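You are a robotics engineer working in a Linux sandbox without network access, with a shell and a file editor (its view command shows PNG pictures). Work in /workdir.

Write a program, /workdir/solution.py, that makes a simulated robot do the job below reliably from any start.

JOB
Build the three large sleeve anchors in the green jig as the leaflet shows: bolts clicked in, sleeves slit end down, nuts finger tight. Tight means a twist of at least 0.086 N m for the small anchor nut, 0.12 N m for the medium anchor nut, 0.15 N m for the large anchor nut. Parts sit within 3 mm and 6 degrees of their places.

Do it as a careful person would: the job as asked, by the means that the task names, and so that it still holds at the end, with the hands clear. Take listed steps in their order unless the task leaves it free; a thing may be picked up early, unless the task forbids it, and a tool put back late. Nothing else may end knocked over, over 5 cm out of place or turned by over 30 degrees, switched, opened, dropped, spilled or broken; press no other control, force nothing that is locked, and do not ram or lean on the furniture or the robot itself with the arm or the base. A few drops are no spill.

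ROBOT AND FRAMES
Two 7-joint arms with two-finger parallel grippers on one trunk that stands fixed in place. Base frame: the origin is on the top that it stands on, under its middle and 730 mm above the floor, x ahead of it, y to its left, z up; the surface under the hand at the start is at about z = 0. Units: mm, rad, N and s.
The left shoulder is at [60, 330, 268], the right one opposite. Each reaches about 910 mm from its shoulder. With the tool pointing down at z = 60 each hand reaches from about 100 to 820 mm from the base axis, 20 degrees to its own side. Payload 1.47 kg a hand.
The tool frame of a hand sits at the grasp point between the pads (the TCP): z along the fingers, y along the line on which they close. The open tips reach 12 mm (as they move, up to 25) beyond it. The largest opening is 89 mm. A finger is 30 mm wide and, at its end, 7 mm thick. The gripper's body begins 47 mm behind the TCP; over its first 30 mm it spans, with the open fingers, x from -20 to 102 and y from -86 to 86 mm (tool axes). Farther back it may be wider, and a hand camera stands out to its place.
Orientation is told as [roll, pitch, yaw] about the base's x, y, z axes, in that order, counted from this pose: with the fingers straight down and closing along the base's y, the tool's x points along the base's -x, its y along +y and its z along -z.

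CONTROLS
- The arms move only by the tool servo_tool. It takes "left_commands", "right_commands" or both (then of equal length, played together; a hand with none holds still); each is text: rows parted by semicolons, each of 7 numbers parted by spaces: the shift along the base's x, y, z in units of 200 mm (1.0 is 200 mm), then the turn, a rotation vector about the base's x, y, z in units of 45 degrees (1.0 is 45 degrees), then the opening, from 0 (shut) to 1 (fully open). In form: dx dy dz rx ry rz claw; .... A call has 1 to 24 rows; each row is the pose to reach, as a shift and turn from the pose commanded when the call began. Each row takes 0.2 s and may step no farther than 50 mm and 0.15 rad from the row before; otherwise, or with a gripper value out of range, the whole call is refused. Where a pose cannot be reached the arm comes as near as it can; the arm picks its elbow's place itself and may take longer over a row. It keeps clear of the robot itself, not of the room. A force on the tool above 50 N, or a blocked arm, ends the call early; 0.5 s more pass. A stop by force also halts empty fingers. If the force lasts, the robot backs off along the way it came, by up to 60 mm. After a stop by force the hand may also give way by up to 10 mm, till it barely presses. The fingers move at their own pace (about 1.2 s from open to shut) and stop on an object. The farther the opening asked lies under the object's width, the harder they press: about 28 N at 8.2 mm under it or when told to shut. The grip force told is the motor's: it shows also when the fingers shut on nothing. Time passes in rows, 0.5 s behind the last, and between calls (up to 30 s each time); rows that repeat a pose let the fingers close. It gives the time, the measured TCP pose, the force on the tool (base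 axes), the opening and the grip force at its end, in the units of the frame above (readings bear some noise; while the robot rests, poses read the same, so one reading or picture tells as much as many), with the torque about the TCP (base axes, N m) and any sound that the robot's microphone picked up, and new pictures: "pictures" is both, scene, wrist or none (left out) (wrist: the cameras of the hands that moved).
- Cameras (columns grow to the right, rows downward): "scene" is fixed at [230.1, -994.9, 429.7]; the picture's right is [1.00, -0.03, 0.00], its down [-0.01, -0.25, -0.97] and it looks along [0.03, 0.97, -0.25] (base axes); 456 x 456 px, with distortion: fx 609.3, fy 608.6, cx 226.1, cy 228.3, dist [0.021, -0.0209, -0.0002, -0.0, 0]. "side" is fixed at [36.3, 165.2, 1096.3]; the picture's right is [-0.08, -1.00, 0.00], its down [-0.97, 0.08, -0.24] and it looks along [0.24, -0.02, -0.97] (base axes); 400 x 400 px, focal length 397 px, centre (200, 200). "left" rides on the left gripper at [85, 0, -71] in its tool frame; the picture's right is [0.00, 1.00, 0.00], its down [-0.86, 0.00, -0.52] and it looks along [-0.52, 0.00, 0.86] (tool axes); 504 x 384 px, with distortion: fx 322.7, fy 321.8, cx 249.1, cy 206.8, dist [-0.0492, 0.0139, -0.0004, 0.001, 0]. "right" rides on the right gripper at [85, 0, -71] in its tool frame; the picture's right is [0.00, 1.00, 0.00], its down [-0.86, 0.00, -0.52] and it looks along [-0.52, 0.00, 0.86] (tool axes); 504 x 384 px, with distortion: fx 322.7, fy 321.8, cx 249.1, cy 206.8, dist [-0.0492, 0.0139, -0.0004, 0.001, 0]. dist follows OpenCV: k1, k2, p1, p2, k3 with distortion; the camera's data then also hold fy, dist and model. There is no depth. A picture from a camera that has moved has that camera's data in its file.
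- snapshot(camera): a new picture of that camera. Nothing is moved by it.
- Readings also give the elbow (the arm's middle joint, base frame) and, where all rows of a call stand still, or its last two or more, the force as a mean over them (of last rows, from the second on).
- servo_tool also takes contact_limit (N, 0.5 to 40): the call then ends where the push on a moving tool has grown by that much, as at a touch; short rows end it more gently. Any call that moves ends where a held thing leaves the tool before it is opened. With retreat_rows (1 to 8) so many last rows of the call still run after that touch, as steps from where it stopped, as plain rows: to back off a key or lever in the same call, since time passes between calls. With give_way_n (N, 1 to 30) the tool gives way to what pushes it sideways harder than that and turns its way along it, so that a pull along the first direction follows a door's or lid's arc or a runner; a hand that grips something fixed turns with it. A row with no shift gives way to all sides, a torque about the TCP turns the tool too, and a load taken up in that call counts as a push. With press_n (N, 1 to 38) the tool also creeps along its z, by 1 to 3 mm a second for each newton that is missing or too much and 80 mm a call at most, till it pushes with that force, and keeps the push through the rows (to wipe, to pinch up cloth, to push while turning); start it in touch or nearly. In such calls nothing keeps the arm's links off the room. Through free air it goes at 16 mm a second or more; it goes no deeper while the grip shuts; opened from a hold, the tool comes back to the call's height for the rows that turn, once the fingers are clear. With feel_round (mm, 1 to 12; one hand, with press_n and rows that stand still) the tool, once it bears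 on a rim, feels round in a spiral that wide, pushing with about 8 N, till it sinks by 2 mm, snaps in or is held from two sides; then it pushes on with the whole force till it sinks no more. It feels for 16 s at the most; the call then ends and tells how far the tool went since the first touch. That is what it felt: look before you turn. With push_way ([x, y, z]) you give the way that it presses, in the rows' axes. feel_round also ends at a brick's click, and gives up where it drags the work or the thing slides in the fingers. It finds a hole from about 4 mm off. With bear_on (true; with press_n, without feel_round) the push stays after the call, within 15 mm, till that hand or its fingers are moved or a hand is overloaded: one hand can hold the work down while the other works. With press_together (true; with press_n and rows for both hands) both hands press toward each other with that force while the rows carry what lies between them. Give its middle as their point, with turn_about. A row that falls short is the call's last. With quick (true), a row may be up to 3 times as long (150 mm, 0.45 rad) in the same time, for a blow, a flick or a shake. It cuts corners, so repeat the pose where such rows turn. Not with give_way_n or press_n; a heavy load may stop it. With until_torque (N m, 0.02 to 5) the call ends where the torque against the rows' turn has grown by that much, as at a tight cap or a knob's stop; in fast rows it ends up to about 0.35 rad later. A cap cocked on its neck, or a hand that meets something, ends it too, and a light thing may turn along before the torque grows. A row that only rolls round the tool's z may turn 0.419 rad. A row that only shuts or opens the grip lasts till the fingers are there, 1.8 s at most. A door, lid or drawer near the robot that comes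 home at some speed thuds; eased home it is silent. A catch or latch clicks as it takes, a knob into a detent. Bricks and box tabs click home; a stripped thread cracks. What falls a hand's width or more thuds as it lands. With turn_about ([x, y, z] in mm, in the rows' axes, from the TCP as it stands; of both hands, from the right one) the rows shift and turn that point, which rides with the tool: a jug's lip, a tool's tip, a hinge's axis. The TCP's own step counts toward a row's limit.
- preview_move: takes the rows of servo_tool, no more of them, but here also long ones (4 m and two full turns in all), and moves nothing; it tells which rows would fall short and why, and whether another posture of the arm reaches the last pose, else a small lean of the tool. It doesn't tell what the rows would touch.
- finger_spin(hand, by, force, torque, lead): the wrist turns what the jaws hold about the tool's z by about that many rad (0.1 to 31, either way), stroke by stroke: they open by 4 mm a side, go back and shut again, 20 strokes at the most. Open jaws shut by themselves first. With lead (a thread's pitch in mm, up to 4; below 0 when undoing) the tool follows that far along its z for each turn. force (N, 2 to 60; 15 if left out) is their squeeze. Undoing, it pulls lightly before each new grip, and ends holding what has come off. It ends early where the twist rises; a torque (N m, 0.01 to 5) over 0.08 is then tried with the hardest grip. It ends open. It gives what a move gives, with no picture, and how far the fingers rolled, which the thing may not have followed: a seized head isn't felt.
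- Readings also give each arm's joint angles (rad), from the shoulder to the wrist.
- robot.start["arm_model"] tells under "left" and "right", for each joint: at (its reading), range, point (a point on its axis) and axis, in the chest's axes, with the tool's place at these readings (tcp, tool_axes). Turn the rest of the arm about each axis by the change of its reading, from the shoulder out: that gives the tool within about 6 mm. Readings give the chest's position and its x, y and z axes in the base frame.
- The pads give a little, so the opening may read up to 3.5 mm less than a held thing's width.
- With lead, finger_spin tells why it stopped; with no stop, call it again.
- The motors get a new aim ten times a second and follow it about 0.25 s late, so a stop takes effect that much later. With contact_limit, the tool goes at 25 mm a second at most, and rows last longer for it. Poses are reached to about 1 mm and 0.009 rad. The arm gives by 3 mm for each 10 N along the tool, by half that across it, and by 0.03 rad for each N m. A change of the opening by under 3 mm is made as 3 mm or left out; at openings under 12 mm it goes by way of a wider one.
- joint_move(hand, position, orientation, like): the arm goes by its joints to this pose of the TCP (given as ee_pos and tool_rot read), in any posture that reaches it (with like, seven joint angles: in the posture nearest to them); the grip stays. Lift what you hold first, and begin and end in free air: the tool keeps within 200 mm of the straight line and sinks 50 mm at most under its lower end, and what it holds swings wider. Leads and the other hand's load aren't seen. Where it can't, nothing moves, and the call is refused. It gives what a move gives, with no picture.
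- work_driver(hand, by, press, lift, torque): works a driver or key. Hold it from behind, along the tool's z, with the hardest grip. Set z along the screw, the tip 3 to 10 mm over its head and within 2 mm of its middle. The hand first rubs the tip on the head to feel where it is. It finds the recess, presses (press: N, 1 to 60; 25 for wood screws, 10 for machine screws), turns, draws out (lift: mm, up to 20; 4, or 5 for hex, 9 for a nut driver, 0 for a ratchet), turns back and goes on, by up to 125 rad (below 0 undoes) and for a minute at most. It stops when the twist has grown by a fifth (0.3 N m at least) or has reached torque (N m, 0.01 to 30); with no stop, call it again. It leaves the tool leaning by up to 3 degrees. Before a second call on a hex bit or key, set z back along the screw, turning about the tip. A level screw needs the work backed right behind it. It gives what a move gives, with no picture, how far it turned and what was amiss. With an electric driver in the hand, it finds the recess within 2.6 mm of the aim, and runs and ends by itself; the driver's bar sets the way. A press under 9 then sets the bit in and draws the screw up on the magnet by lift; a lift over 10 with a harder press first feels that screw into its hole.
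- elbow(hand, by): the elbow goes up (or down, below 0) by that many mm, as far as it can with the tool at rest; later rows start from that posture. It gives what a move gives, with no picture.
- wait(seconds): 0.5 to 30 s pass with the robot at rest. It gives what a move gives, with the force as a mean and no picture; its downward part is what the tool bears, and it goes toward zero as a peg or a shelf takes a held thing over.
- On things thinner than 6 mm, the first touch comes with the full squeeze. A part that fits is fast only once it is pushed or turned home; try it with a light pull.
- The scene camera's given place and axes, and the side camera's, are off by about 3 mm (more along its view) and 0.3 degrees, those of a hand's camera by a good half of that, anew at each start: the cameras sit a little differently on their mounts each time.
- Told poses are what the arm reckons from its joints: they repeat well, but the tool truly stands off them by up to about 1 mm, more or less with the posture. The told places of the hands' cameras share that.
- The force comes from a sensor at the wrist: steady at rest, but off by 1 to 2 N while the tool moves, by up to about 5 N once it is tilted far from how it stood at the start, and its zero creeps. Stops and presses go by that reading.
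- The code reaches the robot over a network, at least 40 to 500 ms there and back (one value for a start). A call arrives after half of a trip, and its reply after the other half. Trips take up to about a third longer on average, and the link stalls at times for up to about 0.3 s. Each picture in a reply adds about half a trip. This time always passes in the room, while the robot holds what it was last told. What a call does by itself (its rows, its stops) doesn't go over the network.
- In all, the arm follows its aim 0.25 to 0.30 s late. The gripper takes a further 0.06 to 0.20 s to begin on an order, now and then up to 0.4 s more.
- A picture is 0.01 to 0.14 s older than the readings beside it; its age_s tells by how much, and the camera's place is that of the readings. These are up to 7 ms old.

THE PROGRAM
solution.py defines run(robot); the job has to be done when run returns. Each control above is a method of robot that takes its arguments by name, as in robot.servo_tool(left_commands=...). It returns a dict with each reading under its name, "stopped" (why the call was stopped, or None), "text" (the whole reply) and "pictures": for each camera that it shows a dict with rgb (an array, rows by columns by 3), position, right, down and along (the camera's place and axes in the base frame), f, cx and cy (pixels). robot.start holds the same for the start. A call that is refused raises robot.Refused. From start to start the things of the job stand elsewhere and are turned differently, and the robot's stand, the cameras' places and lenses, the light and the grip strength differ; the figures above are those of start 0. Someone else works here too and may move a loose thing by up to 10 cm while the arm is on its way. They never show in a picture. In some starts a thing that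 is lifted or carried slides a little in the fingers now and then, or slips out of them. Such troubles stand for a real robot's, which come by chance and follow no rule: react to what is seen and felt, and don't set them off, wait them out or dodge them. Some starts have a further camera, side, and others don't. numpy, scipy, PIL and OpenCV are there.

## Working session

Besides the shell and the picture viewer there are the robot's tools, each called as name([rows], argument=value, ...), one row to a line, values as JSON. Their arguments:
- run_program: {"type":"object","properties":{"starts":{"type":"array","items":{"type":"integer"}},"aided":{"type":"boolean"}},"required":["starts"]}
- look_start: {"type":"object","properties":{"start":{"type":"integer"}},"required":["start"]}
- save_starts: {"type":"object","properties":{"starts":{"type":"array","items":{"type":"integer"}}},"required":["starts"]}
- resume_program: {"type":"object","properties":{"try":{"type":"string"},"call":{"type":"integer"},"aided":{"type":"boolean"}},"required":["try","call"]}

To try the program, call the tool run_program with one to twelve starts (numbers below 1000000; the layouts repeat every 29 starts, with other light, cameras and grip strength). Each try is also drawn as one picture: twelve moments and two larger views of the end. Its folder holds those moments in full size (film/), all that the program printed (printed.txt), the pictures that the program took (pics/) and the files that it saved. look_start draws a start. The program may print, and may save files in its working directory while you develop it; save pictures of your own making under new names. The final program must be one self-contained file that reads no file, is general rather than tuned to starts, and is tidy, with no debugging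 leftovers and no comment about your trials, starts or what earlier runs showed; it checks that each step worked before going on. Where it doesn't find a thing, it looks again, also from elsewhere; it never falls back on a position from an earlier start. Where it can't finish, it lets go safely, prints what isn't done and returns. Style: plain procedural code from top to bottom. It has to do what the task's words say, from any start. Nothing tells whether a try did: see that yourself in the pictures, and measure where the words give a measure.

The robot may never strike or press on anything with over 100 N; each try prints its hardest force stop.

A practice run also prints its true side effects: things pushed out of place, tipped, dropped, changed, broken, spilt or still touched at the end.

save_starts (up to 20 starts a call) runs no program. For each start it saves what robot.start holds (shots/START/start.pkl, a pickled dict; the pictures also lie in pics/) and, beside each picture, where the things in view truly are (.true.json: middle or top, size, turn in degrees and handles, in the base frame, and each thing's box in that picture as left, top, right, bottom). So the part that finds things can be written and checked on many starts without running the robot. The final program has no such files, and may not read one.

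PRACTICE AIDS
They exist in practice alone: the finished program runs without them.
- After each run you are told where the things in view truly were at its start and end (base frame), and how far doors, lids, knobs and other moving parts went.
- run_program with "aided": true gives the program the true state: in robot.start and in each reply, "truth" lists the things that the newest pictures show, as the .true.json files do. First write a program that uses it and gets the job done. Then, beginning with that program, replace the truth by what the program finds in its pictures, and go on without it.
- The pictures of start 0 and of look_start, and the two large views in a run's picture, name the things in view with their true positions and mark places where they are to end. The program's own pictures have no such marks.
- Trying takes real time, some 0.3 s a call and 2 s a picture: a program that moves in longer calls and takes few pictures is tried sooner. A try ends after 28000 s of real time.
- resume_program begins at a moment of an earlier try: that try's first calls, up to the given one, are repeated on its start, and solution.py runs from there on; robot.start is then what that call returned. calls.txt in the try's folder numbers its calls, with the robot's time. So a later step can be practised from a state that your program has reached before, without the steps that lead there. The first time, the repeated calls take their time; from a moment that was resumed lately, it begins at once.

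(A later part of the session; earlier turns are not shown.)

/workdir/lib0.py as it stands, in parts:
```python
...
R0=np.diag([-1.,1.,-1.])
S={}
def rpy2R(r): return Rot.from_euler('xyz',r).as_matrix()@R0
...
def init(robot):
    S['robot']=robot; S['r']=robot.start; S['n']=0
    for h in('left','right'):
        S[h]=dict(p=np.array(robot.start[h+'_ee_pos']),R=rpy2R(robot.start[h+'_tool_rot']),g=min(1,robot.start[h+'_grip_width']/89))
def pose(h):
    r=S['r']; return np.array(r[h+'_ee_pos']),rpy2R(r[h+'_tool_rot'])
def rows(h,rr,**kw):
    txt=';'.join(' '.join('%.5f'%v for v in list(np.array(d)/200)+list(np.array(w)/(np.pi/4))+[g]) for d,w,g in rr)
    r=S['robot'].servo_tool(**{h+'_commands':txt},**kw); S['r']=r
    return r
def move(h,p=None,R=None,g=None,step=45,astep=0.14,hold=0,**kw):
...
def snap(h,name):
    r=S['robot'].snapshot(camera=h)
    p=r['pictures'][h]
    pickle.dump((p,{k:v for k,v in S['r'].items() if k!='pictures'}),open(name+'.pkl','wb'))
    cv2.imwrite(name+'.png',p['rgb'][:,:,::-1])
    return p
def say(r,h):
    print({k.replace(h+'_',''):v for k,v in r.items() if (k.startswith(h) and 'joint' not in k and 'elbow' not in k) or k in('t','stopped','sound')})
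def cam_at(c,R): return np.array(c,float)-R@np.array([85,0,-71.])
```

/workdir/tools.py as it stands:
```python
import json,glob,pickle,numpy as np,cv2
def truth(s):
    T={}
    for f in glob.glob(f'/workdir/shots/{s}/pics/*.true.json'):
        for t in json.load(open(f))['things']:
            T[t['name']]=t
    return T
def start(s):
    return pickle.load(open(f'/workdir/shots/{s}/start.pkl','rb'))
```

View /workdir/v/a.png

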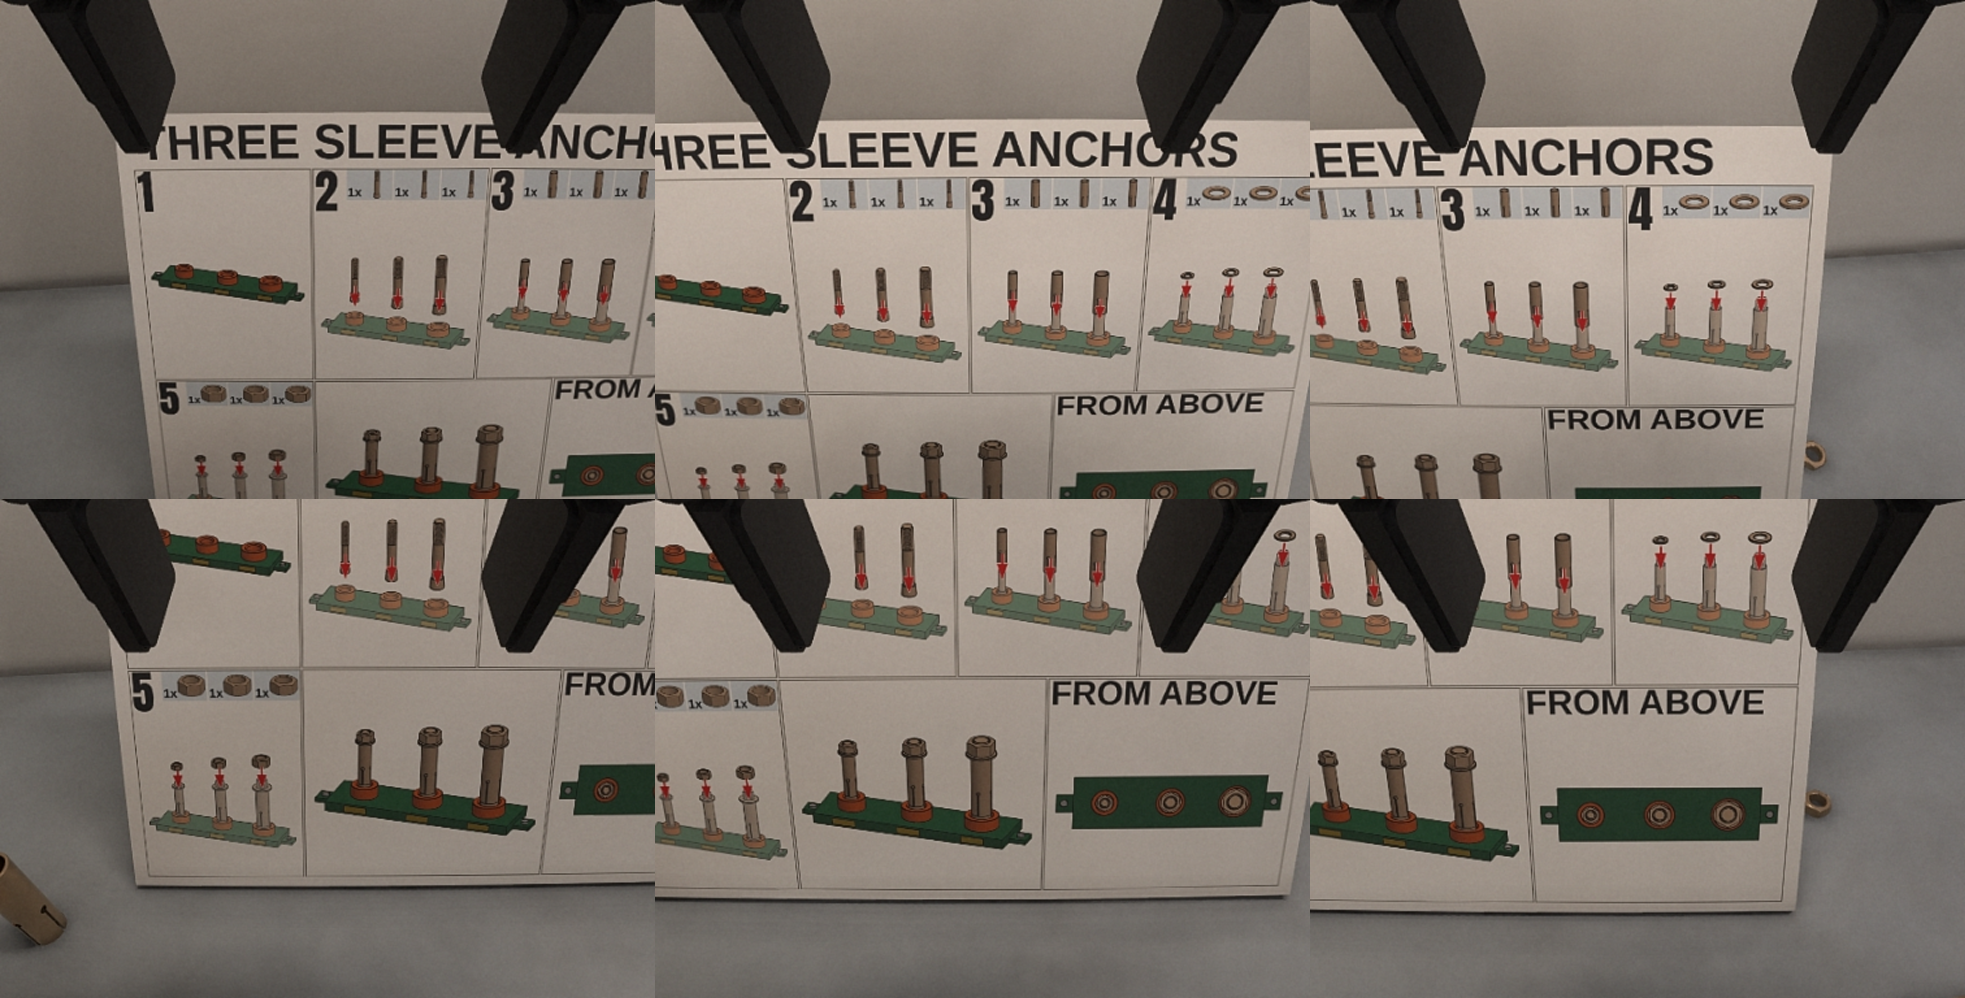

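```bash
cd /workdir; cat > ex.py <<'EOF'
def view(h,target,dist,yaw,pitch,name):
    R=rpy2R([0,pitch,yaw]); a=R@np.array([-0.52,0,0.855])
    r=move(h,cam_at(np.array(target)-a*dist,R),R); say(r,h); snap(h,name)
def run(robot):
    init(robot)
    move('right',[300,-200,330])
    h='left'
    move(h,[300,400,330])
    view(h,[345,400,60],260,0,0,'v0')
    view(h,[345,400,100],190,0,0,'v1')
    view(h,[310,120,30],260,0,0,'v2')
    view(h,[310,120,30],160,0,0,'v3')
    move(h,[310,120,250])
    view(h,[310,120,30],160,0,0.5,'v4')
    move(h,[350,350,300],R0)
    h='right'
    view(h,[345,-160,19],180,0,0,'v5')
    view(h,[345,-160,19],180,0,0.5,'v6')
    view(h,[189,-76,6],150,0,0,'v7')
    view(h,[190,166,41],200,1.2,0,'v8')
EOF
cat lib0.py ex.py > solution.py
```

```text
(no output)
```

run_program(starts=[7], aided=true)

```text
start 7: the program ran to its end; ended at 35 s after 22 calls; force stops 0; side effects: none; picture: runs/005_start7/film.png
truly, at the start (base frame, mm): small slit sleeve middle [114.0, 177.0, 29.0], turned 155.0 degrees; small anchor washer middle [345.0, -226.0, 19.0], turned -90.0 degrees; medium slit sleeve middle [449.0, 453.0, 35.0], turned -8.0 degrees; medium anchor washer middle [345.0, -94.0, 19.0], turned -90.0 degrees; large slit sleeve middle [190.0, 166.0, 41.0], turned 73.0 degrees; large anchor washer middle [345.0, -160.0, 19.0], turned -90.0 degrees; small cone bolt middle [345.0, 345.0, 54.0], turned -90.0 degrees; small anchor nut middle [516.0, -61.0, 5.0], turned -102.0 degrees; medium cone bolt middle [345.0, 455.0, 62.0], turned -90.0 degrees; medium anchor nut middle [189.0, -76.0, 6.0], turned -166.0 degrees; large cone bolt middle [345.0, 400.0, 69.0], turned -90.0 degrees; large anchor nut middle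 [125.0, -212.0, 8.0], turned -80.0 degrees; sleeve anchor leaflet middle [550.0, 186.0, 133.0], turned -95.0 degrees; nut and washer board middle [310.0, -160.0, 11.0], turned -90.0 degrees; bolt and sleeve board middle [310.0, 400.0, 15.0], turned -90.0 degrees
truly, at the end (base frame, mm): small slit sleeve middle [114.0, 177.0, 29.0], turned 155.0 degrees; small anchor washer middle [345.0, -226.0, 19.0], turned -90.0 degrees; medium slit sleeve middle [449.0, 453.0, 35.0], turned -8.0 degrees; medium anchor washer middle [345.0, -94.0, 19.0], turned -90.0 degrees; large slit sleeve middle [190.0, 166.0, 41.0], turned 73.0 degrees; large anchor washer middle [345.0, -160.0, 19.0], turned -90.0 degrees; small cone bolt middle [345.0, 345.0, 54.0], turned -90.0 degrees; small anchor nut middle [516.0, -61.0, 5.0], turned -102.0 degrees; medium cone bolt middle [345.0, 455.0, 62.0], turned -90.0 degrees; medium anchor nut middle [189.0, -76.0, 6.0], turned -166.0 degrees; large cone bolt middle [345.0, 400.0, 69.0], turned -90.0 degrees; large anchor nut middle [125.0, -212.0, 8.0], turned -80.0 degrees; bolt and sleeve board middle [310.0, 400.0, 15.0], turned -90.0 degrees; sleeve anchor leaflet middle [550.0, 186.0, 133.0], turned -95.0 degrees; nut and washer board middle [310.0, -160.0, 11.0], turned -90.0 degrees
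{'stopped': None, 't': 6.5, 'ee_pos': [294.4, 399.9, 211.4], 'tool_rot': [-0.002, 0.002, 0.0], 'contact_force': [-0.2, 0.3, 0.6], 'wrist_torque': [-0.05, -0.02, 0.01], 'grip_width': 88.8, 'gripper_force': 0.1}
{'stopped': None, 't': 8.4, 'ee_pos': [331.6, 399.1, 191.5], 'tool_rot': [-0.002, 0.003, -0.002], 'contact_force': [0.3, 0.4, 0.1], 'wrist_torque': [-0.05, 0.04, 0.0], 'grip_width': 88.8, 'gripper_force': 0.1}
{'stopped': None, 't': 11.3, 'ee_pos': [259.0, 119.7, 180.9], 'tool_rot': [0.004, 0.0, 0.0], 'contact_force': [0.2, 0.0, -0.2], 'wrist_torque': [-0.02, 0.03, 0.01], 'grip_width': 88.8, 'gripper_force': 0.1}
{'stopped': None, 't': 13.6, 'ee_pos': [311.8, 120.4, 94.8], 'tool_rot': [0.0, 0.005, -0.002], 'contact_force': [0.4, 0.6, -0.2], 'wrist_torque': [-0.08, 0.05, 0.02], 'grip_width': 88.8, 'gripper_force': 0.1}
{'stopped': None, 't': 17.7, 'ee_pos': [342.3, 119.9, 86.5], 'tool_rot': [-0.003, 0.51, -0.005], 'contact_force': [0.3, 0.9, 1.5], 'wrist_torque': [-0.14, -0.08, 0.08], 'grip_width': 88.8, 'gripper_force': 0.1}
{'stopped': None, 't': 23.6, 'ee_pos': [336.7, -159.7, 102.6], 'tool_rot': [-0.002, 0.003, -0.002], 'contact_force': [0.0, -0.2, -0.1], 'wrist_torque': [0.05, 0.01, -0.01], 'grip_width': 88.8, 'gripper_force': 0.1}
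{'stopped': None, 't': 26.7, 'ee_pos': [377.0, -160.0, 95.8], 'tool_rot': [0.003, 0.501, 0.003], 'contact_force': [-1.9, 1.4, -0.3], 'wrist_torque': [-0.17, -0.21, 0.08], 'grip_width': 88.8, 'gripper_force': 0.2}
{'stopped': None, 't': 30.1, 'ee_pos': [196.7, -76.1, 64.1], 'tool_rot': [0.002, 0.0, 0.0], 'contact_force': [0.0, 0.0, 0.0], 'wrist_torque': [0.01, 0.0, -0.01], 'grip_width': 88.8, 'gripper_force': 0.0}
{'stopped': None, 't': 34.3, 'ee_pos': [183.5, 148.6, 141.3], 'tool_rot': [0.0, 0.003, 1.194], 'contact_force': [-0.3, 0.0, -0.1], 'wrist_torque': [0.01, -0.05, 0.01], 'grip_width': 88.8, 'gripper_force': 0.0}
```

```bash
cd /workdir; cat > mont.py <<'EOF'
import cv2,numpy as np,sys,glob,os
# mont.py out cols scale files...
out,cols,sc=sys.argv[1],int(sys.argv[2]),float(sys.argv[3])
ims=[]
for f in sys.argv[4:]:
    im=cv2.imread(f)
    if im.shape[:2]==(384,504): im=im[::-1,::-1].copy()
    im=cv2.resize(im,None,fx=sc,fy=sc,interpolation=cv2.INTER_CUBIC if sc>1 else cv2.INTER_AREA)
    cv2.putText(im,os.path.basename(f)[:-4],(3,14),0,0.45,(0,255,255),1); ims.append(im)
H=max(i.shape[0] for i in ims);W=max(i.shape[1] for i in ims)
ims=[cv2.copyMakeBorder(i,0,H-i.shape[0],0,W-i.shape[1],0) for i in ims]
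while len(ims)%cols: ims.append(np.zeros_like(ims[0]))
cv2.imwrite('/workdir/v/'+out+'.png',np.vstack([np.hstack(ims[i:i+cols]) for i in range(0,len(ims),cols)]))
EOF
python3 mont.py a 3 1.2 runs/005_start7/v?.png
```

```text
(no output)
```

View /workdir/v/a.png

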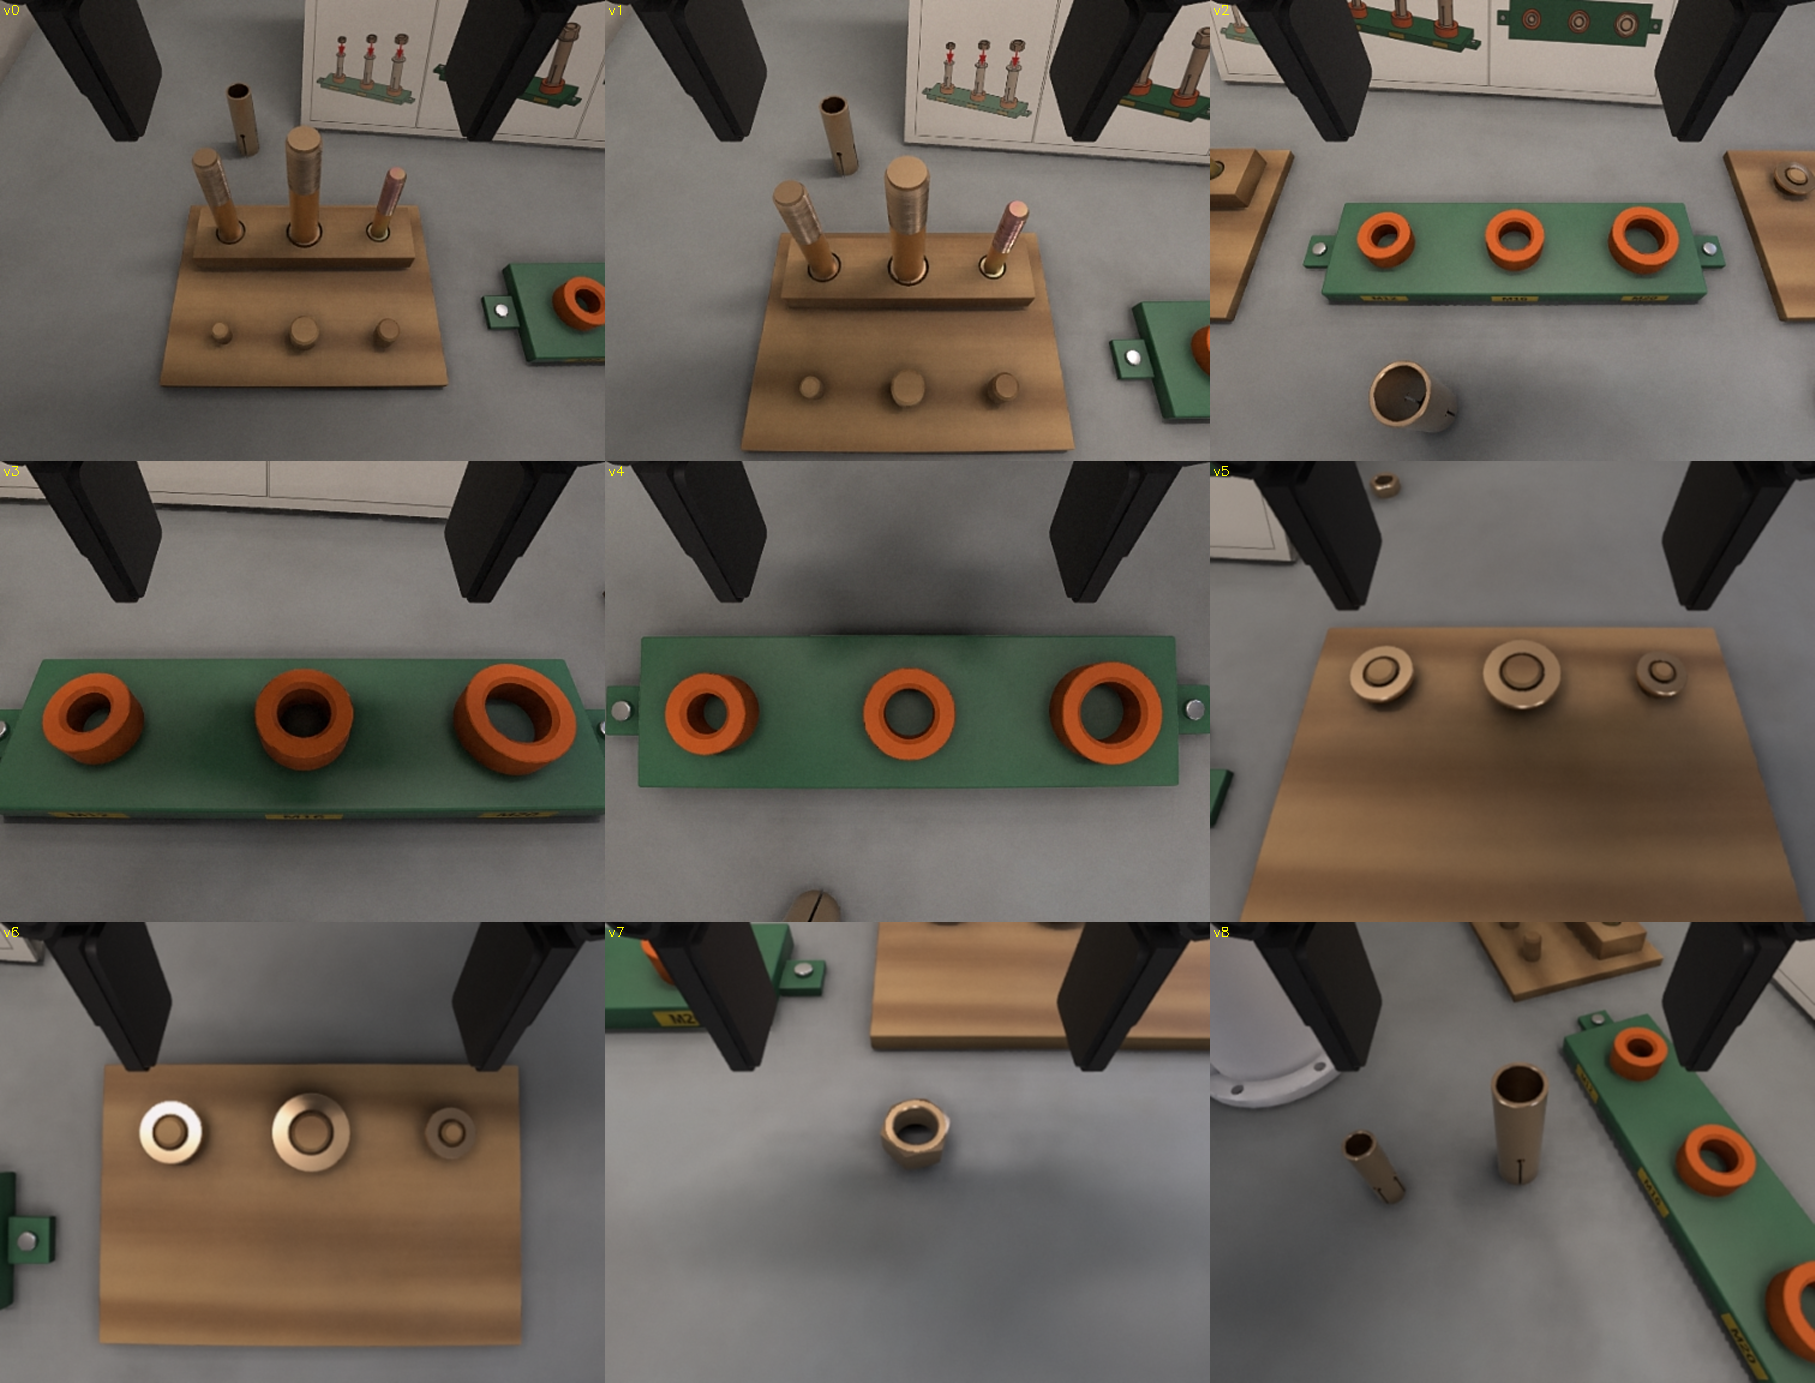

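View /workdir/runs/005_start7/film.png

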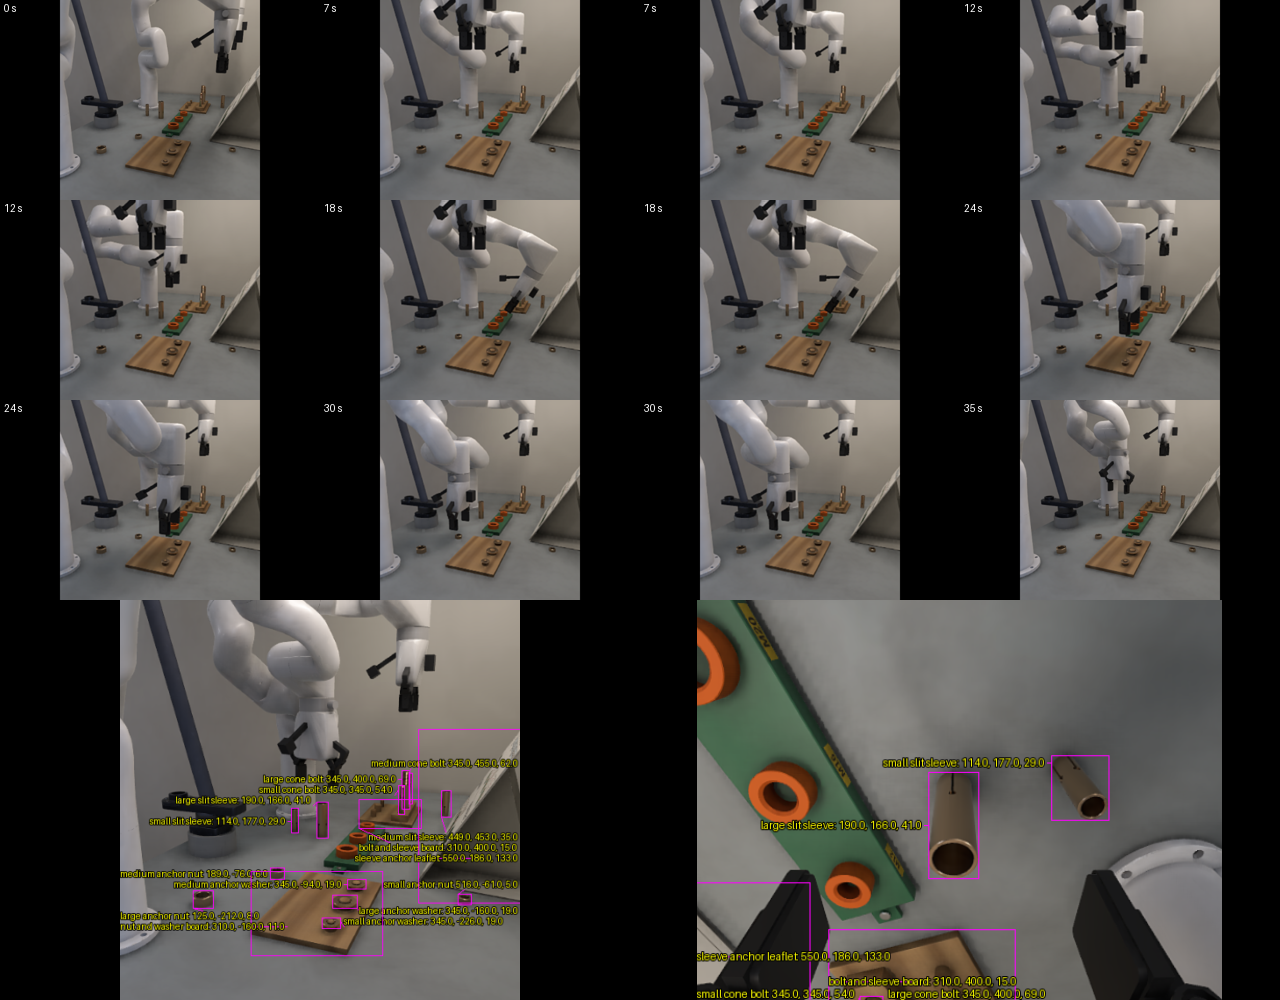

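```bash
cd /workdir; cat >> tools.py <<'EOF'
def proj(c,P):
    P=np.asarray(P,float)-c['position']
    x=P@c['right'];y=P@c['down'];z=P@c['along']
    x=x/z;y=y/z
    if 'dist' in c:
        k1,k2,p1,p2,k3=c['dist']; r2=x*x+y*y; k=1+r2*(k1+r2*(k2+r2*k3))
        x,y=x*k+2*p1*x*y+p2*(r2+2*x*x),y*k+p1*(r2+2*y*y)+2*p2*x*y
    return np.stack([c['cx']+c['f']*x,c['cy']+c.get('fy',c['f'])*y],-1)
def ray(c,uv):
    uv=np.asarray(uv,float)
    K=np.array([[c['f'],0,c['cx']],[0,c.get('fy',c['f']),c['cy']],[0,0,1]])
    n=cv2.undistortPoints(uv.reshape(-1,1,2),K,np.array(c.get('dist',np.zeros(5)),float)).reshape(uv.shape)
    return n[...,:1]*c['right']+n[...,1:]*c['down']+c['along']
def onz(c,uv,z):
    d=ray(c,uv); return c['position']+d*((z-c['position'][2])/d[...,2:])
def ortho(c,x0,x1,y0,y1,z,res):
    X,Y=np.meshgrid(np.arange(x1,x0,-res),np.arange(y1,y0,-res),indexing='ij')
    uv=proj(c,np.stack([X,Y,np.full_like(X,z,dtype=float)],-1)).astype(np.float32)
    return cv2.remap(c['rgb'],uv[...,0],uv[...,1],cv2.INTER_CUBIC)
def ld(f): return pickle.load(open(f,'rb'))
EOF
python3 -c "
from tools import *
from scipy import ndimage as ni
for s in range(29):
    d=start(s); out=[]
    for cn in('side','scene'):
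        c=d['pictures'][cn]; im=c['rgb'].astype(float)
        m=(im[...,0]>2.1*im[...,1])&(im[...,0]>3*im[...,2])&(im[...,0]>60)&(im[...,1]>im[...,2]*1.3)
        l,n=ni.label(m); o=[]
        for i in range(1,n+1):
            if (l==i).sum()>25:
                v,u=ni.center_of_mass(l==i); p=onz(c,[u,v],28)
                if 250<p[0]<370: o.append(np.round(p[:2]).astype(int).tolist())
        out.append(o)
    print(s,out)
c,r=ld('runs/005_start7/v2.pkl');c2,_=ld('runs/005_start7/v3.pkl');c3,_=ld('runs/005_start7/v4.pkl')
ims=[ortho(k,260,360,-40,280,z,0.2) for k,z in((c,32),(c2,32),(c3,32))]
for im in ims:
    for y in range(-40,280,10): cv2.line(im,(int((280-y)*5),245),(int((280-y)*5),255),(255,255,255),1)
    for x in range(260,360,10): cv2.line(im,(795,int((360-x)*5)),(805,int((360-x)*5)),(255,255,255),1)
cv2.imwrite('v/a.png',np.vstack([i[60:440] for i in ims])[...,::-1])
"
```

```text
0 [[], [[284, 295], [284, 211], [286, 151], [283, 117]]]
1 [[], [[295, 395], [294, 306], [293, 214]]]
2 [[], [[289, 3], [294, -20], [295, -106], [295, -192]]]
3 [[], []]
4 [[], [[273, 298]]]
5 [[], [[293, 285], [283, 228], [292, 197], [284, 142], [294, 111]]]
6 [[], [[287, 216], [301, 142], [277, 123]]]
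7 [[], [[295, 177], [287, 123], [295, 96], [294, 9]]]
8 [[], [[291, 302], [293, 214], [291, 130]]]
9 [[], [[294, -1], [296, -27], [294, -85], [297, -111], [294, -170], [295, -197]]]
10 [[], [[288, 106], [288, 80], [289, 20], [289, -6], [288, -64], [289, -92]]]
11 [[], []]
12 [[], [[285, 88], [277, 59], [277, -24], [276, -106]]]
13 [[], [[291, -16], [291, -103], [288, -160], [291, -190]]]
14 [[], [[281, -27], [282, -104], [282, -197]]]
15 [[], [[284, 407], [293, 380], [285, 322], [293, 295], [283, 237], [295, 209]]]
16 [[], [[293, 404], [294, 308], [293, 251], [293, 221]]]
17 [[], [[284, 303], [289, 282], [285, 218], [289, 196], [285, 134], [291, 110]]]
18 [[[288, -71]], [[298, 84], [299, -2], [299, -85]]]
19 [[[293, 112], [298, 26], [301, -60]], [[291, 102], [287, 77], [292, 17], [285, -7], [293, -66], [286, -91]]]
20 [[[290, 106], [299, 23], [303, -62]], [[299, 86], [291, 22], [299, 1], [297, -59], [298, -85]]]
21 [[], []]
22 [[], []]
23 [[], []]
24 [[], [[292, -23], [292, -108], [294, -195]]]
25 [[], []]
26 [[[296, 1]], [[290, -12], [289, -101], [282, -155], [291, -186]]]
27 [[], [[300, 384], [301, 298], [303, 211]]]
28 [[], [[292, 48], [295, 24], [292, -36], [296, -61], [294, -119], [294, -146]]]
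```

View /workdir/v/a.png

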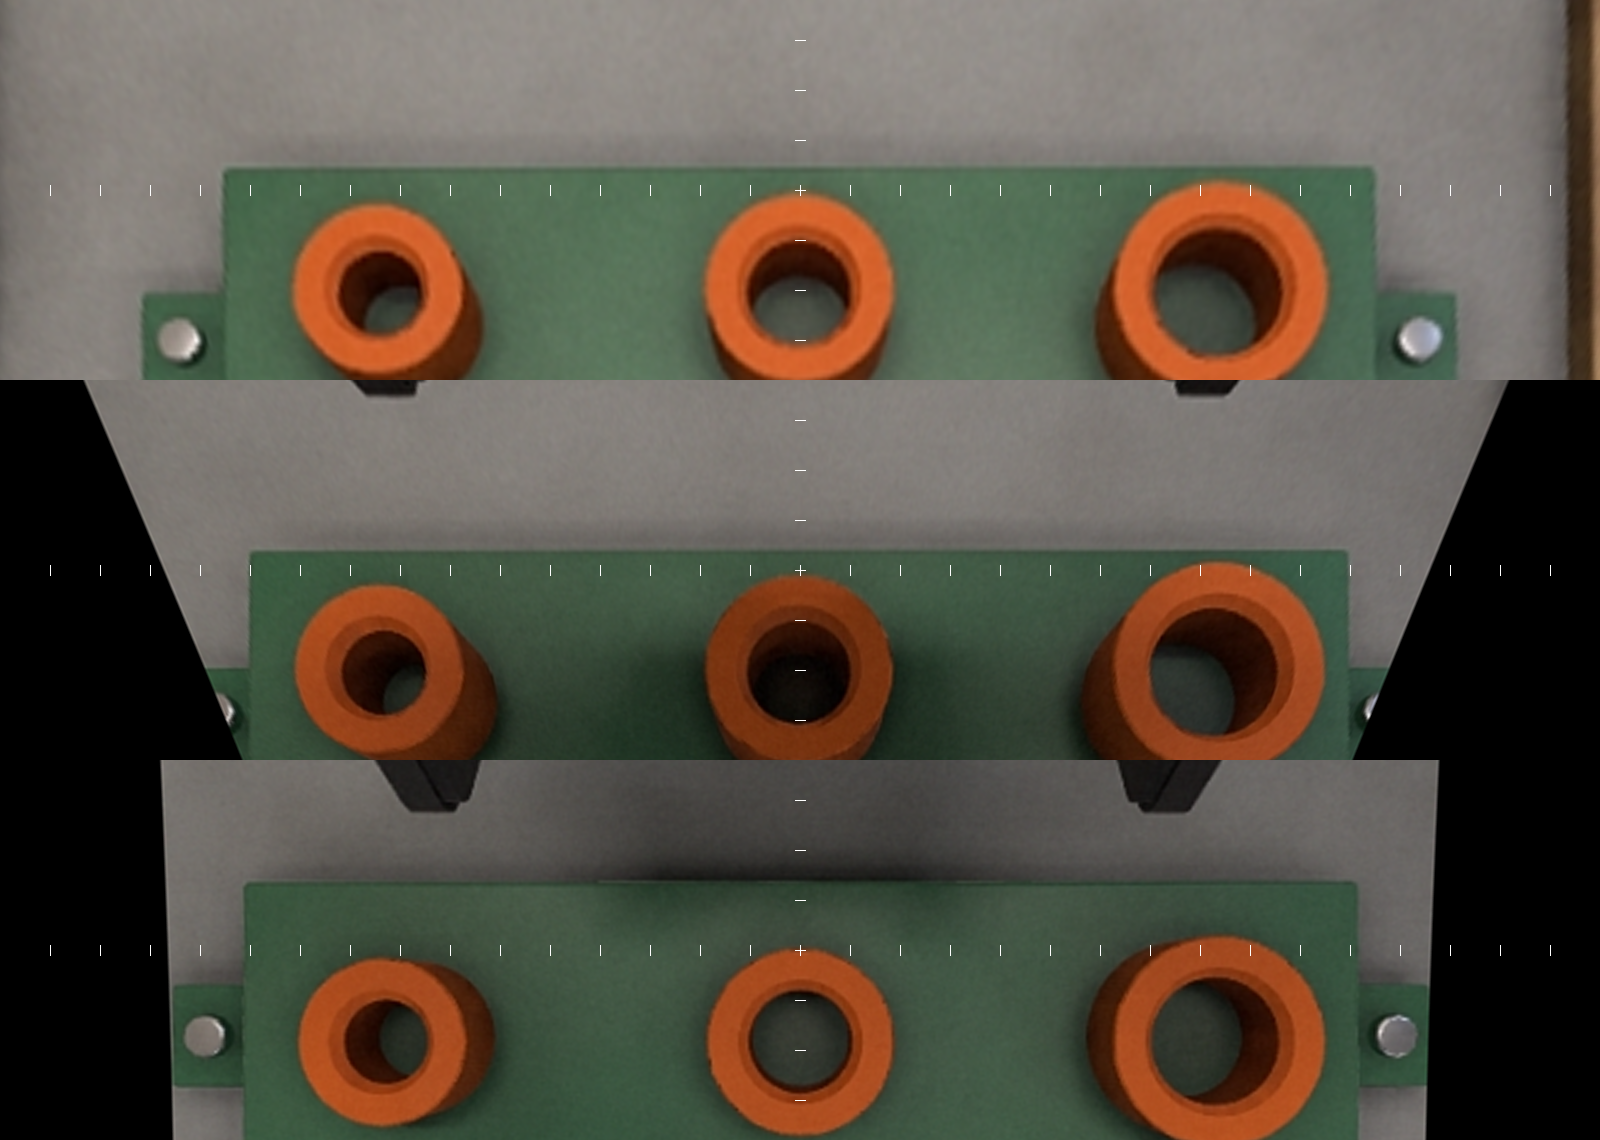

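```bash
cd /workdir; cat >> lib0.py <<'EOF'
def tr(name):
    for t in S['robot'].snapshot(camera='side')['truth']+S['r'].get('truth',[]):
        if t['name']==name: return t
def extra(r):
    print('   >>',[l for l in r['text'].split('\n') if not l.startswith(('left_','right_','chest','t:','left joints','right joints'))])
def goto(h,p=None,R=None,g=None,**kw):
    r=move(h,p,R,g,**kw)
    if r['stopped']: return r
    p=S[h]['p'].copy(); R=S[h]['R'].copy()
    for i in range(2):
        q,Q=pose(h); e=p-q; w=Rot.from_matrix(R@Q.T).as_rotvec()
        if np.linalg.norm(e)<0.25 and np.linalg.norm(w)<0.002: break
        r=rows(h,[(e,w,S[h]['g'])]*2)
        print('   corr',e.round(1),w.round(3),'->',(p-pose(h)[0]).round(1),Rot.from_matrix(R@pose(h)[1].T).as_rotvec().round(3))
    return r
def grip(h,g):
    S[h]['g']=g; return rows(h,[((0,0,0),(0,0,0),g)])
EOF
cat > ex.py <<'EOF'
def run(robot):
    init(robot)
    move('right',[300,-200,330])
    h='left'
    move(h,[400,300,330]); goto(h,[410,250,50])
    for g in (1,0.6,0.4,0.25,0.1,0):
        grip(h,g)
        goto(h,[410,250,30])
        r=move(h,[410,250,5],step=2,contact_limit=3); say(r,h); extra(r)
        r=robot.wait(seconds=0.5); S['r']=r; say(r,h)
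        S[h]['p']=pose(h)[0]
        move(h,S[h]['p']+[0,0,15]); print('up',S[h]['p'],pose(h)[0])
    goto(h,[400,250,220],g=0.6)
    for (bx,by,top,d,sy,nm) in ((345,345,99,12,205,'small'),(345,455,114,16,120,'medium'),(345,400,129,20,35,'large')):
        print('=====',nm)
        move(h,[bx,by,220],g=(d+25)/89); goto(h,[bx,by,top+50]); snap(h,nm+'0')
        goto(h,[bx,by,top-5])
        r=grip(h,0); say(r,h); extra(r)
        r=move(h,[bx,by,top+30],step=10); say(r,h)
        move(h,[bx,by,280]); move(h,[290,sy,280]); goto(h,[290,sy,top-5-9+45]); snap(h,nm+'1')
        r=move(h,[290,sy,top-5-9+10],step=3,contact_limit=4); say(r,h); extra(r)
        r=rows(h,[((0,0,0),(0,0,0),0)]*10,press_n=20); say(r,h); extra(r)
        r=rows(h,[((0,0,0),(0,0,0),0)]*10,press_n=36); say(r,h); extra(r)
        r=robot.wait(seconds=0.5); S['r']=r; say(r,h)
        r=grip(h,(d+25)/89); say(r,h)
        S[h]['p'],S[h]['R']=pose(h)
        goto(h,S[h]['p']+[0,0,60],R0); snap(h,nm+'2'); print(tr(nm+' cone bolt'))
        move(h,[290,sy,220])
EOF
cat lib0.py ex.py > solution.py
```

```text
(no output)
```

run_program(starts=[7], aided=true)

```text
start 7: the program crashed; ended at 176 s after 114 calls; force stops 0; side effects: sa bolt large is still touched; picture: runs/006_start7/film.png
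truly, at the start (base frame, mm): small slit sleeve middle [114.0, 177.0, 29.0], turned 155.0 degrees; small anchor washer middle [345.0, -226.0, 19.0], turned -90.0 degrees; medium slit sleeve middle [449.0, 453.0, 35.0], turned -8.0 degrees; medium anchor washer middle [345.0, -94.0, 19.0], turned -90.0 degrees; large slit sleeve middle [190.0, 166.0, 41.0], turned 73.0 degrees; large anchor washer middle [345.0, -160.0, 19.0], turned -90.0 degrees; small cone bolt middle [345.0, 345.0, 54.0], turned -90.0 degrees; small anchor nut middle [516.0, -61.0, 5.0], turned -102.0 degrees; medium cone bolt middle [345.0, 455.0, 62.0], turned -90.0 degrees; medium anchor nut middle [189.0, -76.0, 6.0], turned -166.0 degrees; large cone bolt middle [345.0, 400.0, 69.0], turned -90.0 degrees; large anchor nut middle [125.0, -212.0, 8.0], turned -80.0 degrees; sleeve anchor leaflet middle [550.0, 186.0, 133.0], turned -95.0 degrees; nut and washer board middle [310.0, -160.0, 11.0], turned -90.0 degrees; bolt and sleeve board middle [310.0, 400.0, 15.0], turned -90.0 degrees
truly, at the end (base frame, mm): small slit sleeve middle [114.0, 177.0, 29.0], turned 155.0 degrees; small anchor washer middle [345.0, -226.0, 19.0], turned -90.0 degrees; medium slit sleeve middle [449.0, 453.0, 35.0], turned -8.0 degrees; medium anchor washer middle [345.0, -94.0, 19.0], turned -90.0 degrees; large slit sleeve middle [190.0, 166.0, 41.0], turned 73.0 degrees; large anchor washer middle [345.0, -160.0, 19.0], turned -90.0 degrees; small cone bolt middle [290.0, 205.0, 59.0], turned -90.0 degrees; small anchor nut middle [516.0, -61.0, 5.0], turned -102.0 degrees; medium cone bolt middle [290.0, 120.0, 67.0], turned -85.0 degrees; medium anchor nut middle [189.0, -76.0, 6.0], turned -166.0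 degrees; large cone bolt middle [295.0, 73.0, 225.0], turned -91.0 degrees; large anchor nut middle [125.0, -212.0, 8.0], turned -80.0 degrees; nut and washer board middle [310.0, -160.0, 11.0], turned -90.0 degrees; sleeve anchor leaflet middle [550.0, 186.0, 133.0], turned -95.0 degrees; bolt and sleeve board middle [309.0, 400.0, 15.0], turned -90.0 degrees
119.7, 99.6], 'tool_rot': [0.0, -0.007, 0.002], 'contact_force': [-0.1, 3.9, 19.6], 'mean force': [0.08, 3.94, 19.85], 'wrist_torque': [0.06, 0.03, -0.05], 'grip_width': 15.5, 'gripper_force': 27.7}
{'stopped': None, 't': 147.9, 'ee_pos': [292.5, 119.7, 99.6], 'tool_rot': [0.0, -0.007, 0.002], 'contact_force': [0.0, 0.0, -0.4], 'mean force': [0.04, 0.13, -0.38], 'wrist_torque': [-0.01, 0.01, 0.01], 'grip_width': 40.8, 'gripper_force': 0.0}
   corr [ 2.6 -0.7  8.7] [-0.004 -0.003 -0.002] -> [-0.1  0.3  0. ] [ 0.004 -0.002  0.007]
   corr [-0.1  0.3  0. ] [ 0.004 -0.002  0.007] -> [-0.1  0.4  0.1] [ 0.004 -0.002 -0.002]
{'name': 'medium cone bolt', 'centre': [290.0, 120.0, 67.0], 'size': [21.0, 21.0, 105.0], 'yaw': -85.0, 'tilt': 0, 'foot_top_z': [14.0, 119.0]}
===== large
   corr [0.4 0.4 0.3] [-0.001 -0.003 -0.002] -> [ 0.3  0.4 -0.2] [-0.003 -0.002 -0.002]
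   corr [ 0.3  0.4 -0.2] [-0.003 -0.002 -0.002] -> [-0.8 -0.4 -0.2] [ 0.005  0.002 -0.002]
   corr [-0.6 -0.1  0.2] [ 0.005  0.    -0.002] -> [-0.7 -0.1  0. ] [-0.004 -0.002 -0.002]
   corr [-0.7 -0.1  0. ] [-0.004 -0.002 -0.002] -> [ 0.5 -0.4 -0.1] [0.005 0.002 0.007]
{'stopped': None, 't': 167.8, 'ee_pos': [344.6, 400.5, 124.2], 'tool_rot': [-0.002, -0.005, -0.007], 'contact_force': [0.3, 0.3, 0.0], 'mean force': [0.16, 0.25, -0.07], 'wrist_torque': [0.01, 0.04, -0.01], 'grip_width': 19.5, 'gripper_force': 28.1}
   >> []
{'stopped': None, 't': 169.6, 'ee_pos': [344.1, 400.3, 159.4], 'tool_rot': [-0.004, -0.005, -0.007], 'contact_force': [0.2, 0.5, -3.1], 'wrist_torque': [-0.07, 0.03, 0.0], 'grip_width': 19.5, 'gripper_force': 27.6}
Traceback (most recent call last):
  File "solution.py", line 74, in run
    move(h,[bx,by,280]); move(h,[290,sy,280]); goto(h,[290,sy,top-5-9+45]); snap(h,nm+'1')
                                               ~~~~^^^^^^^^^^^^^^^^^^^^^^^
  File "solution.py", line 50, in goto
    r=rows(h,[(e,w,S[h]['g'])]*2)
  File "solution.py", line 15, in rows
    r=S['robot'].servo_tool(**{h+'_commands':txt},**kw); S['r']=r
Refused: row 1 steps farther than a row can; nothing moved
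```

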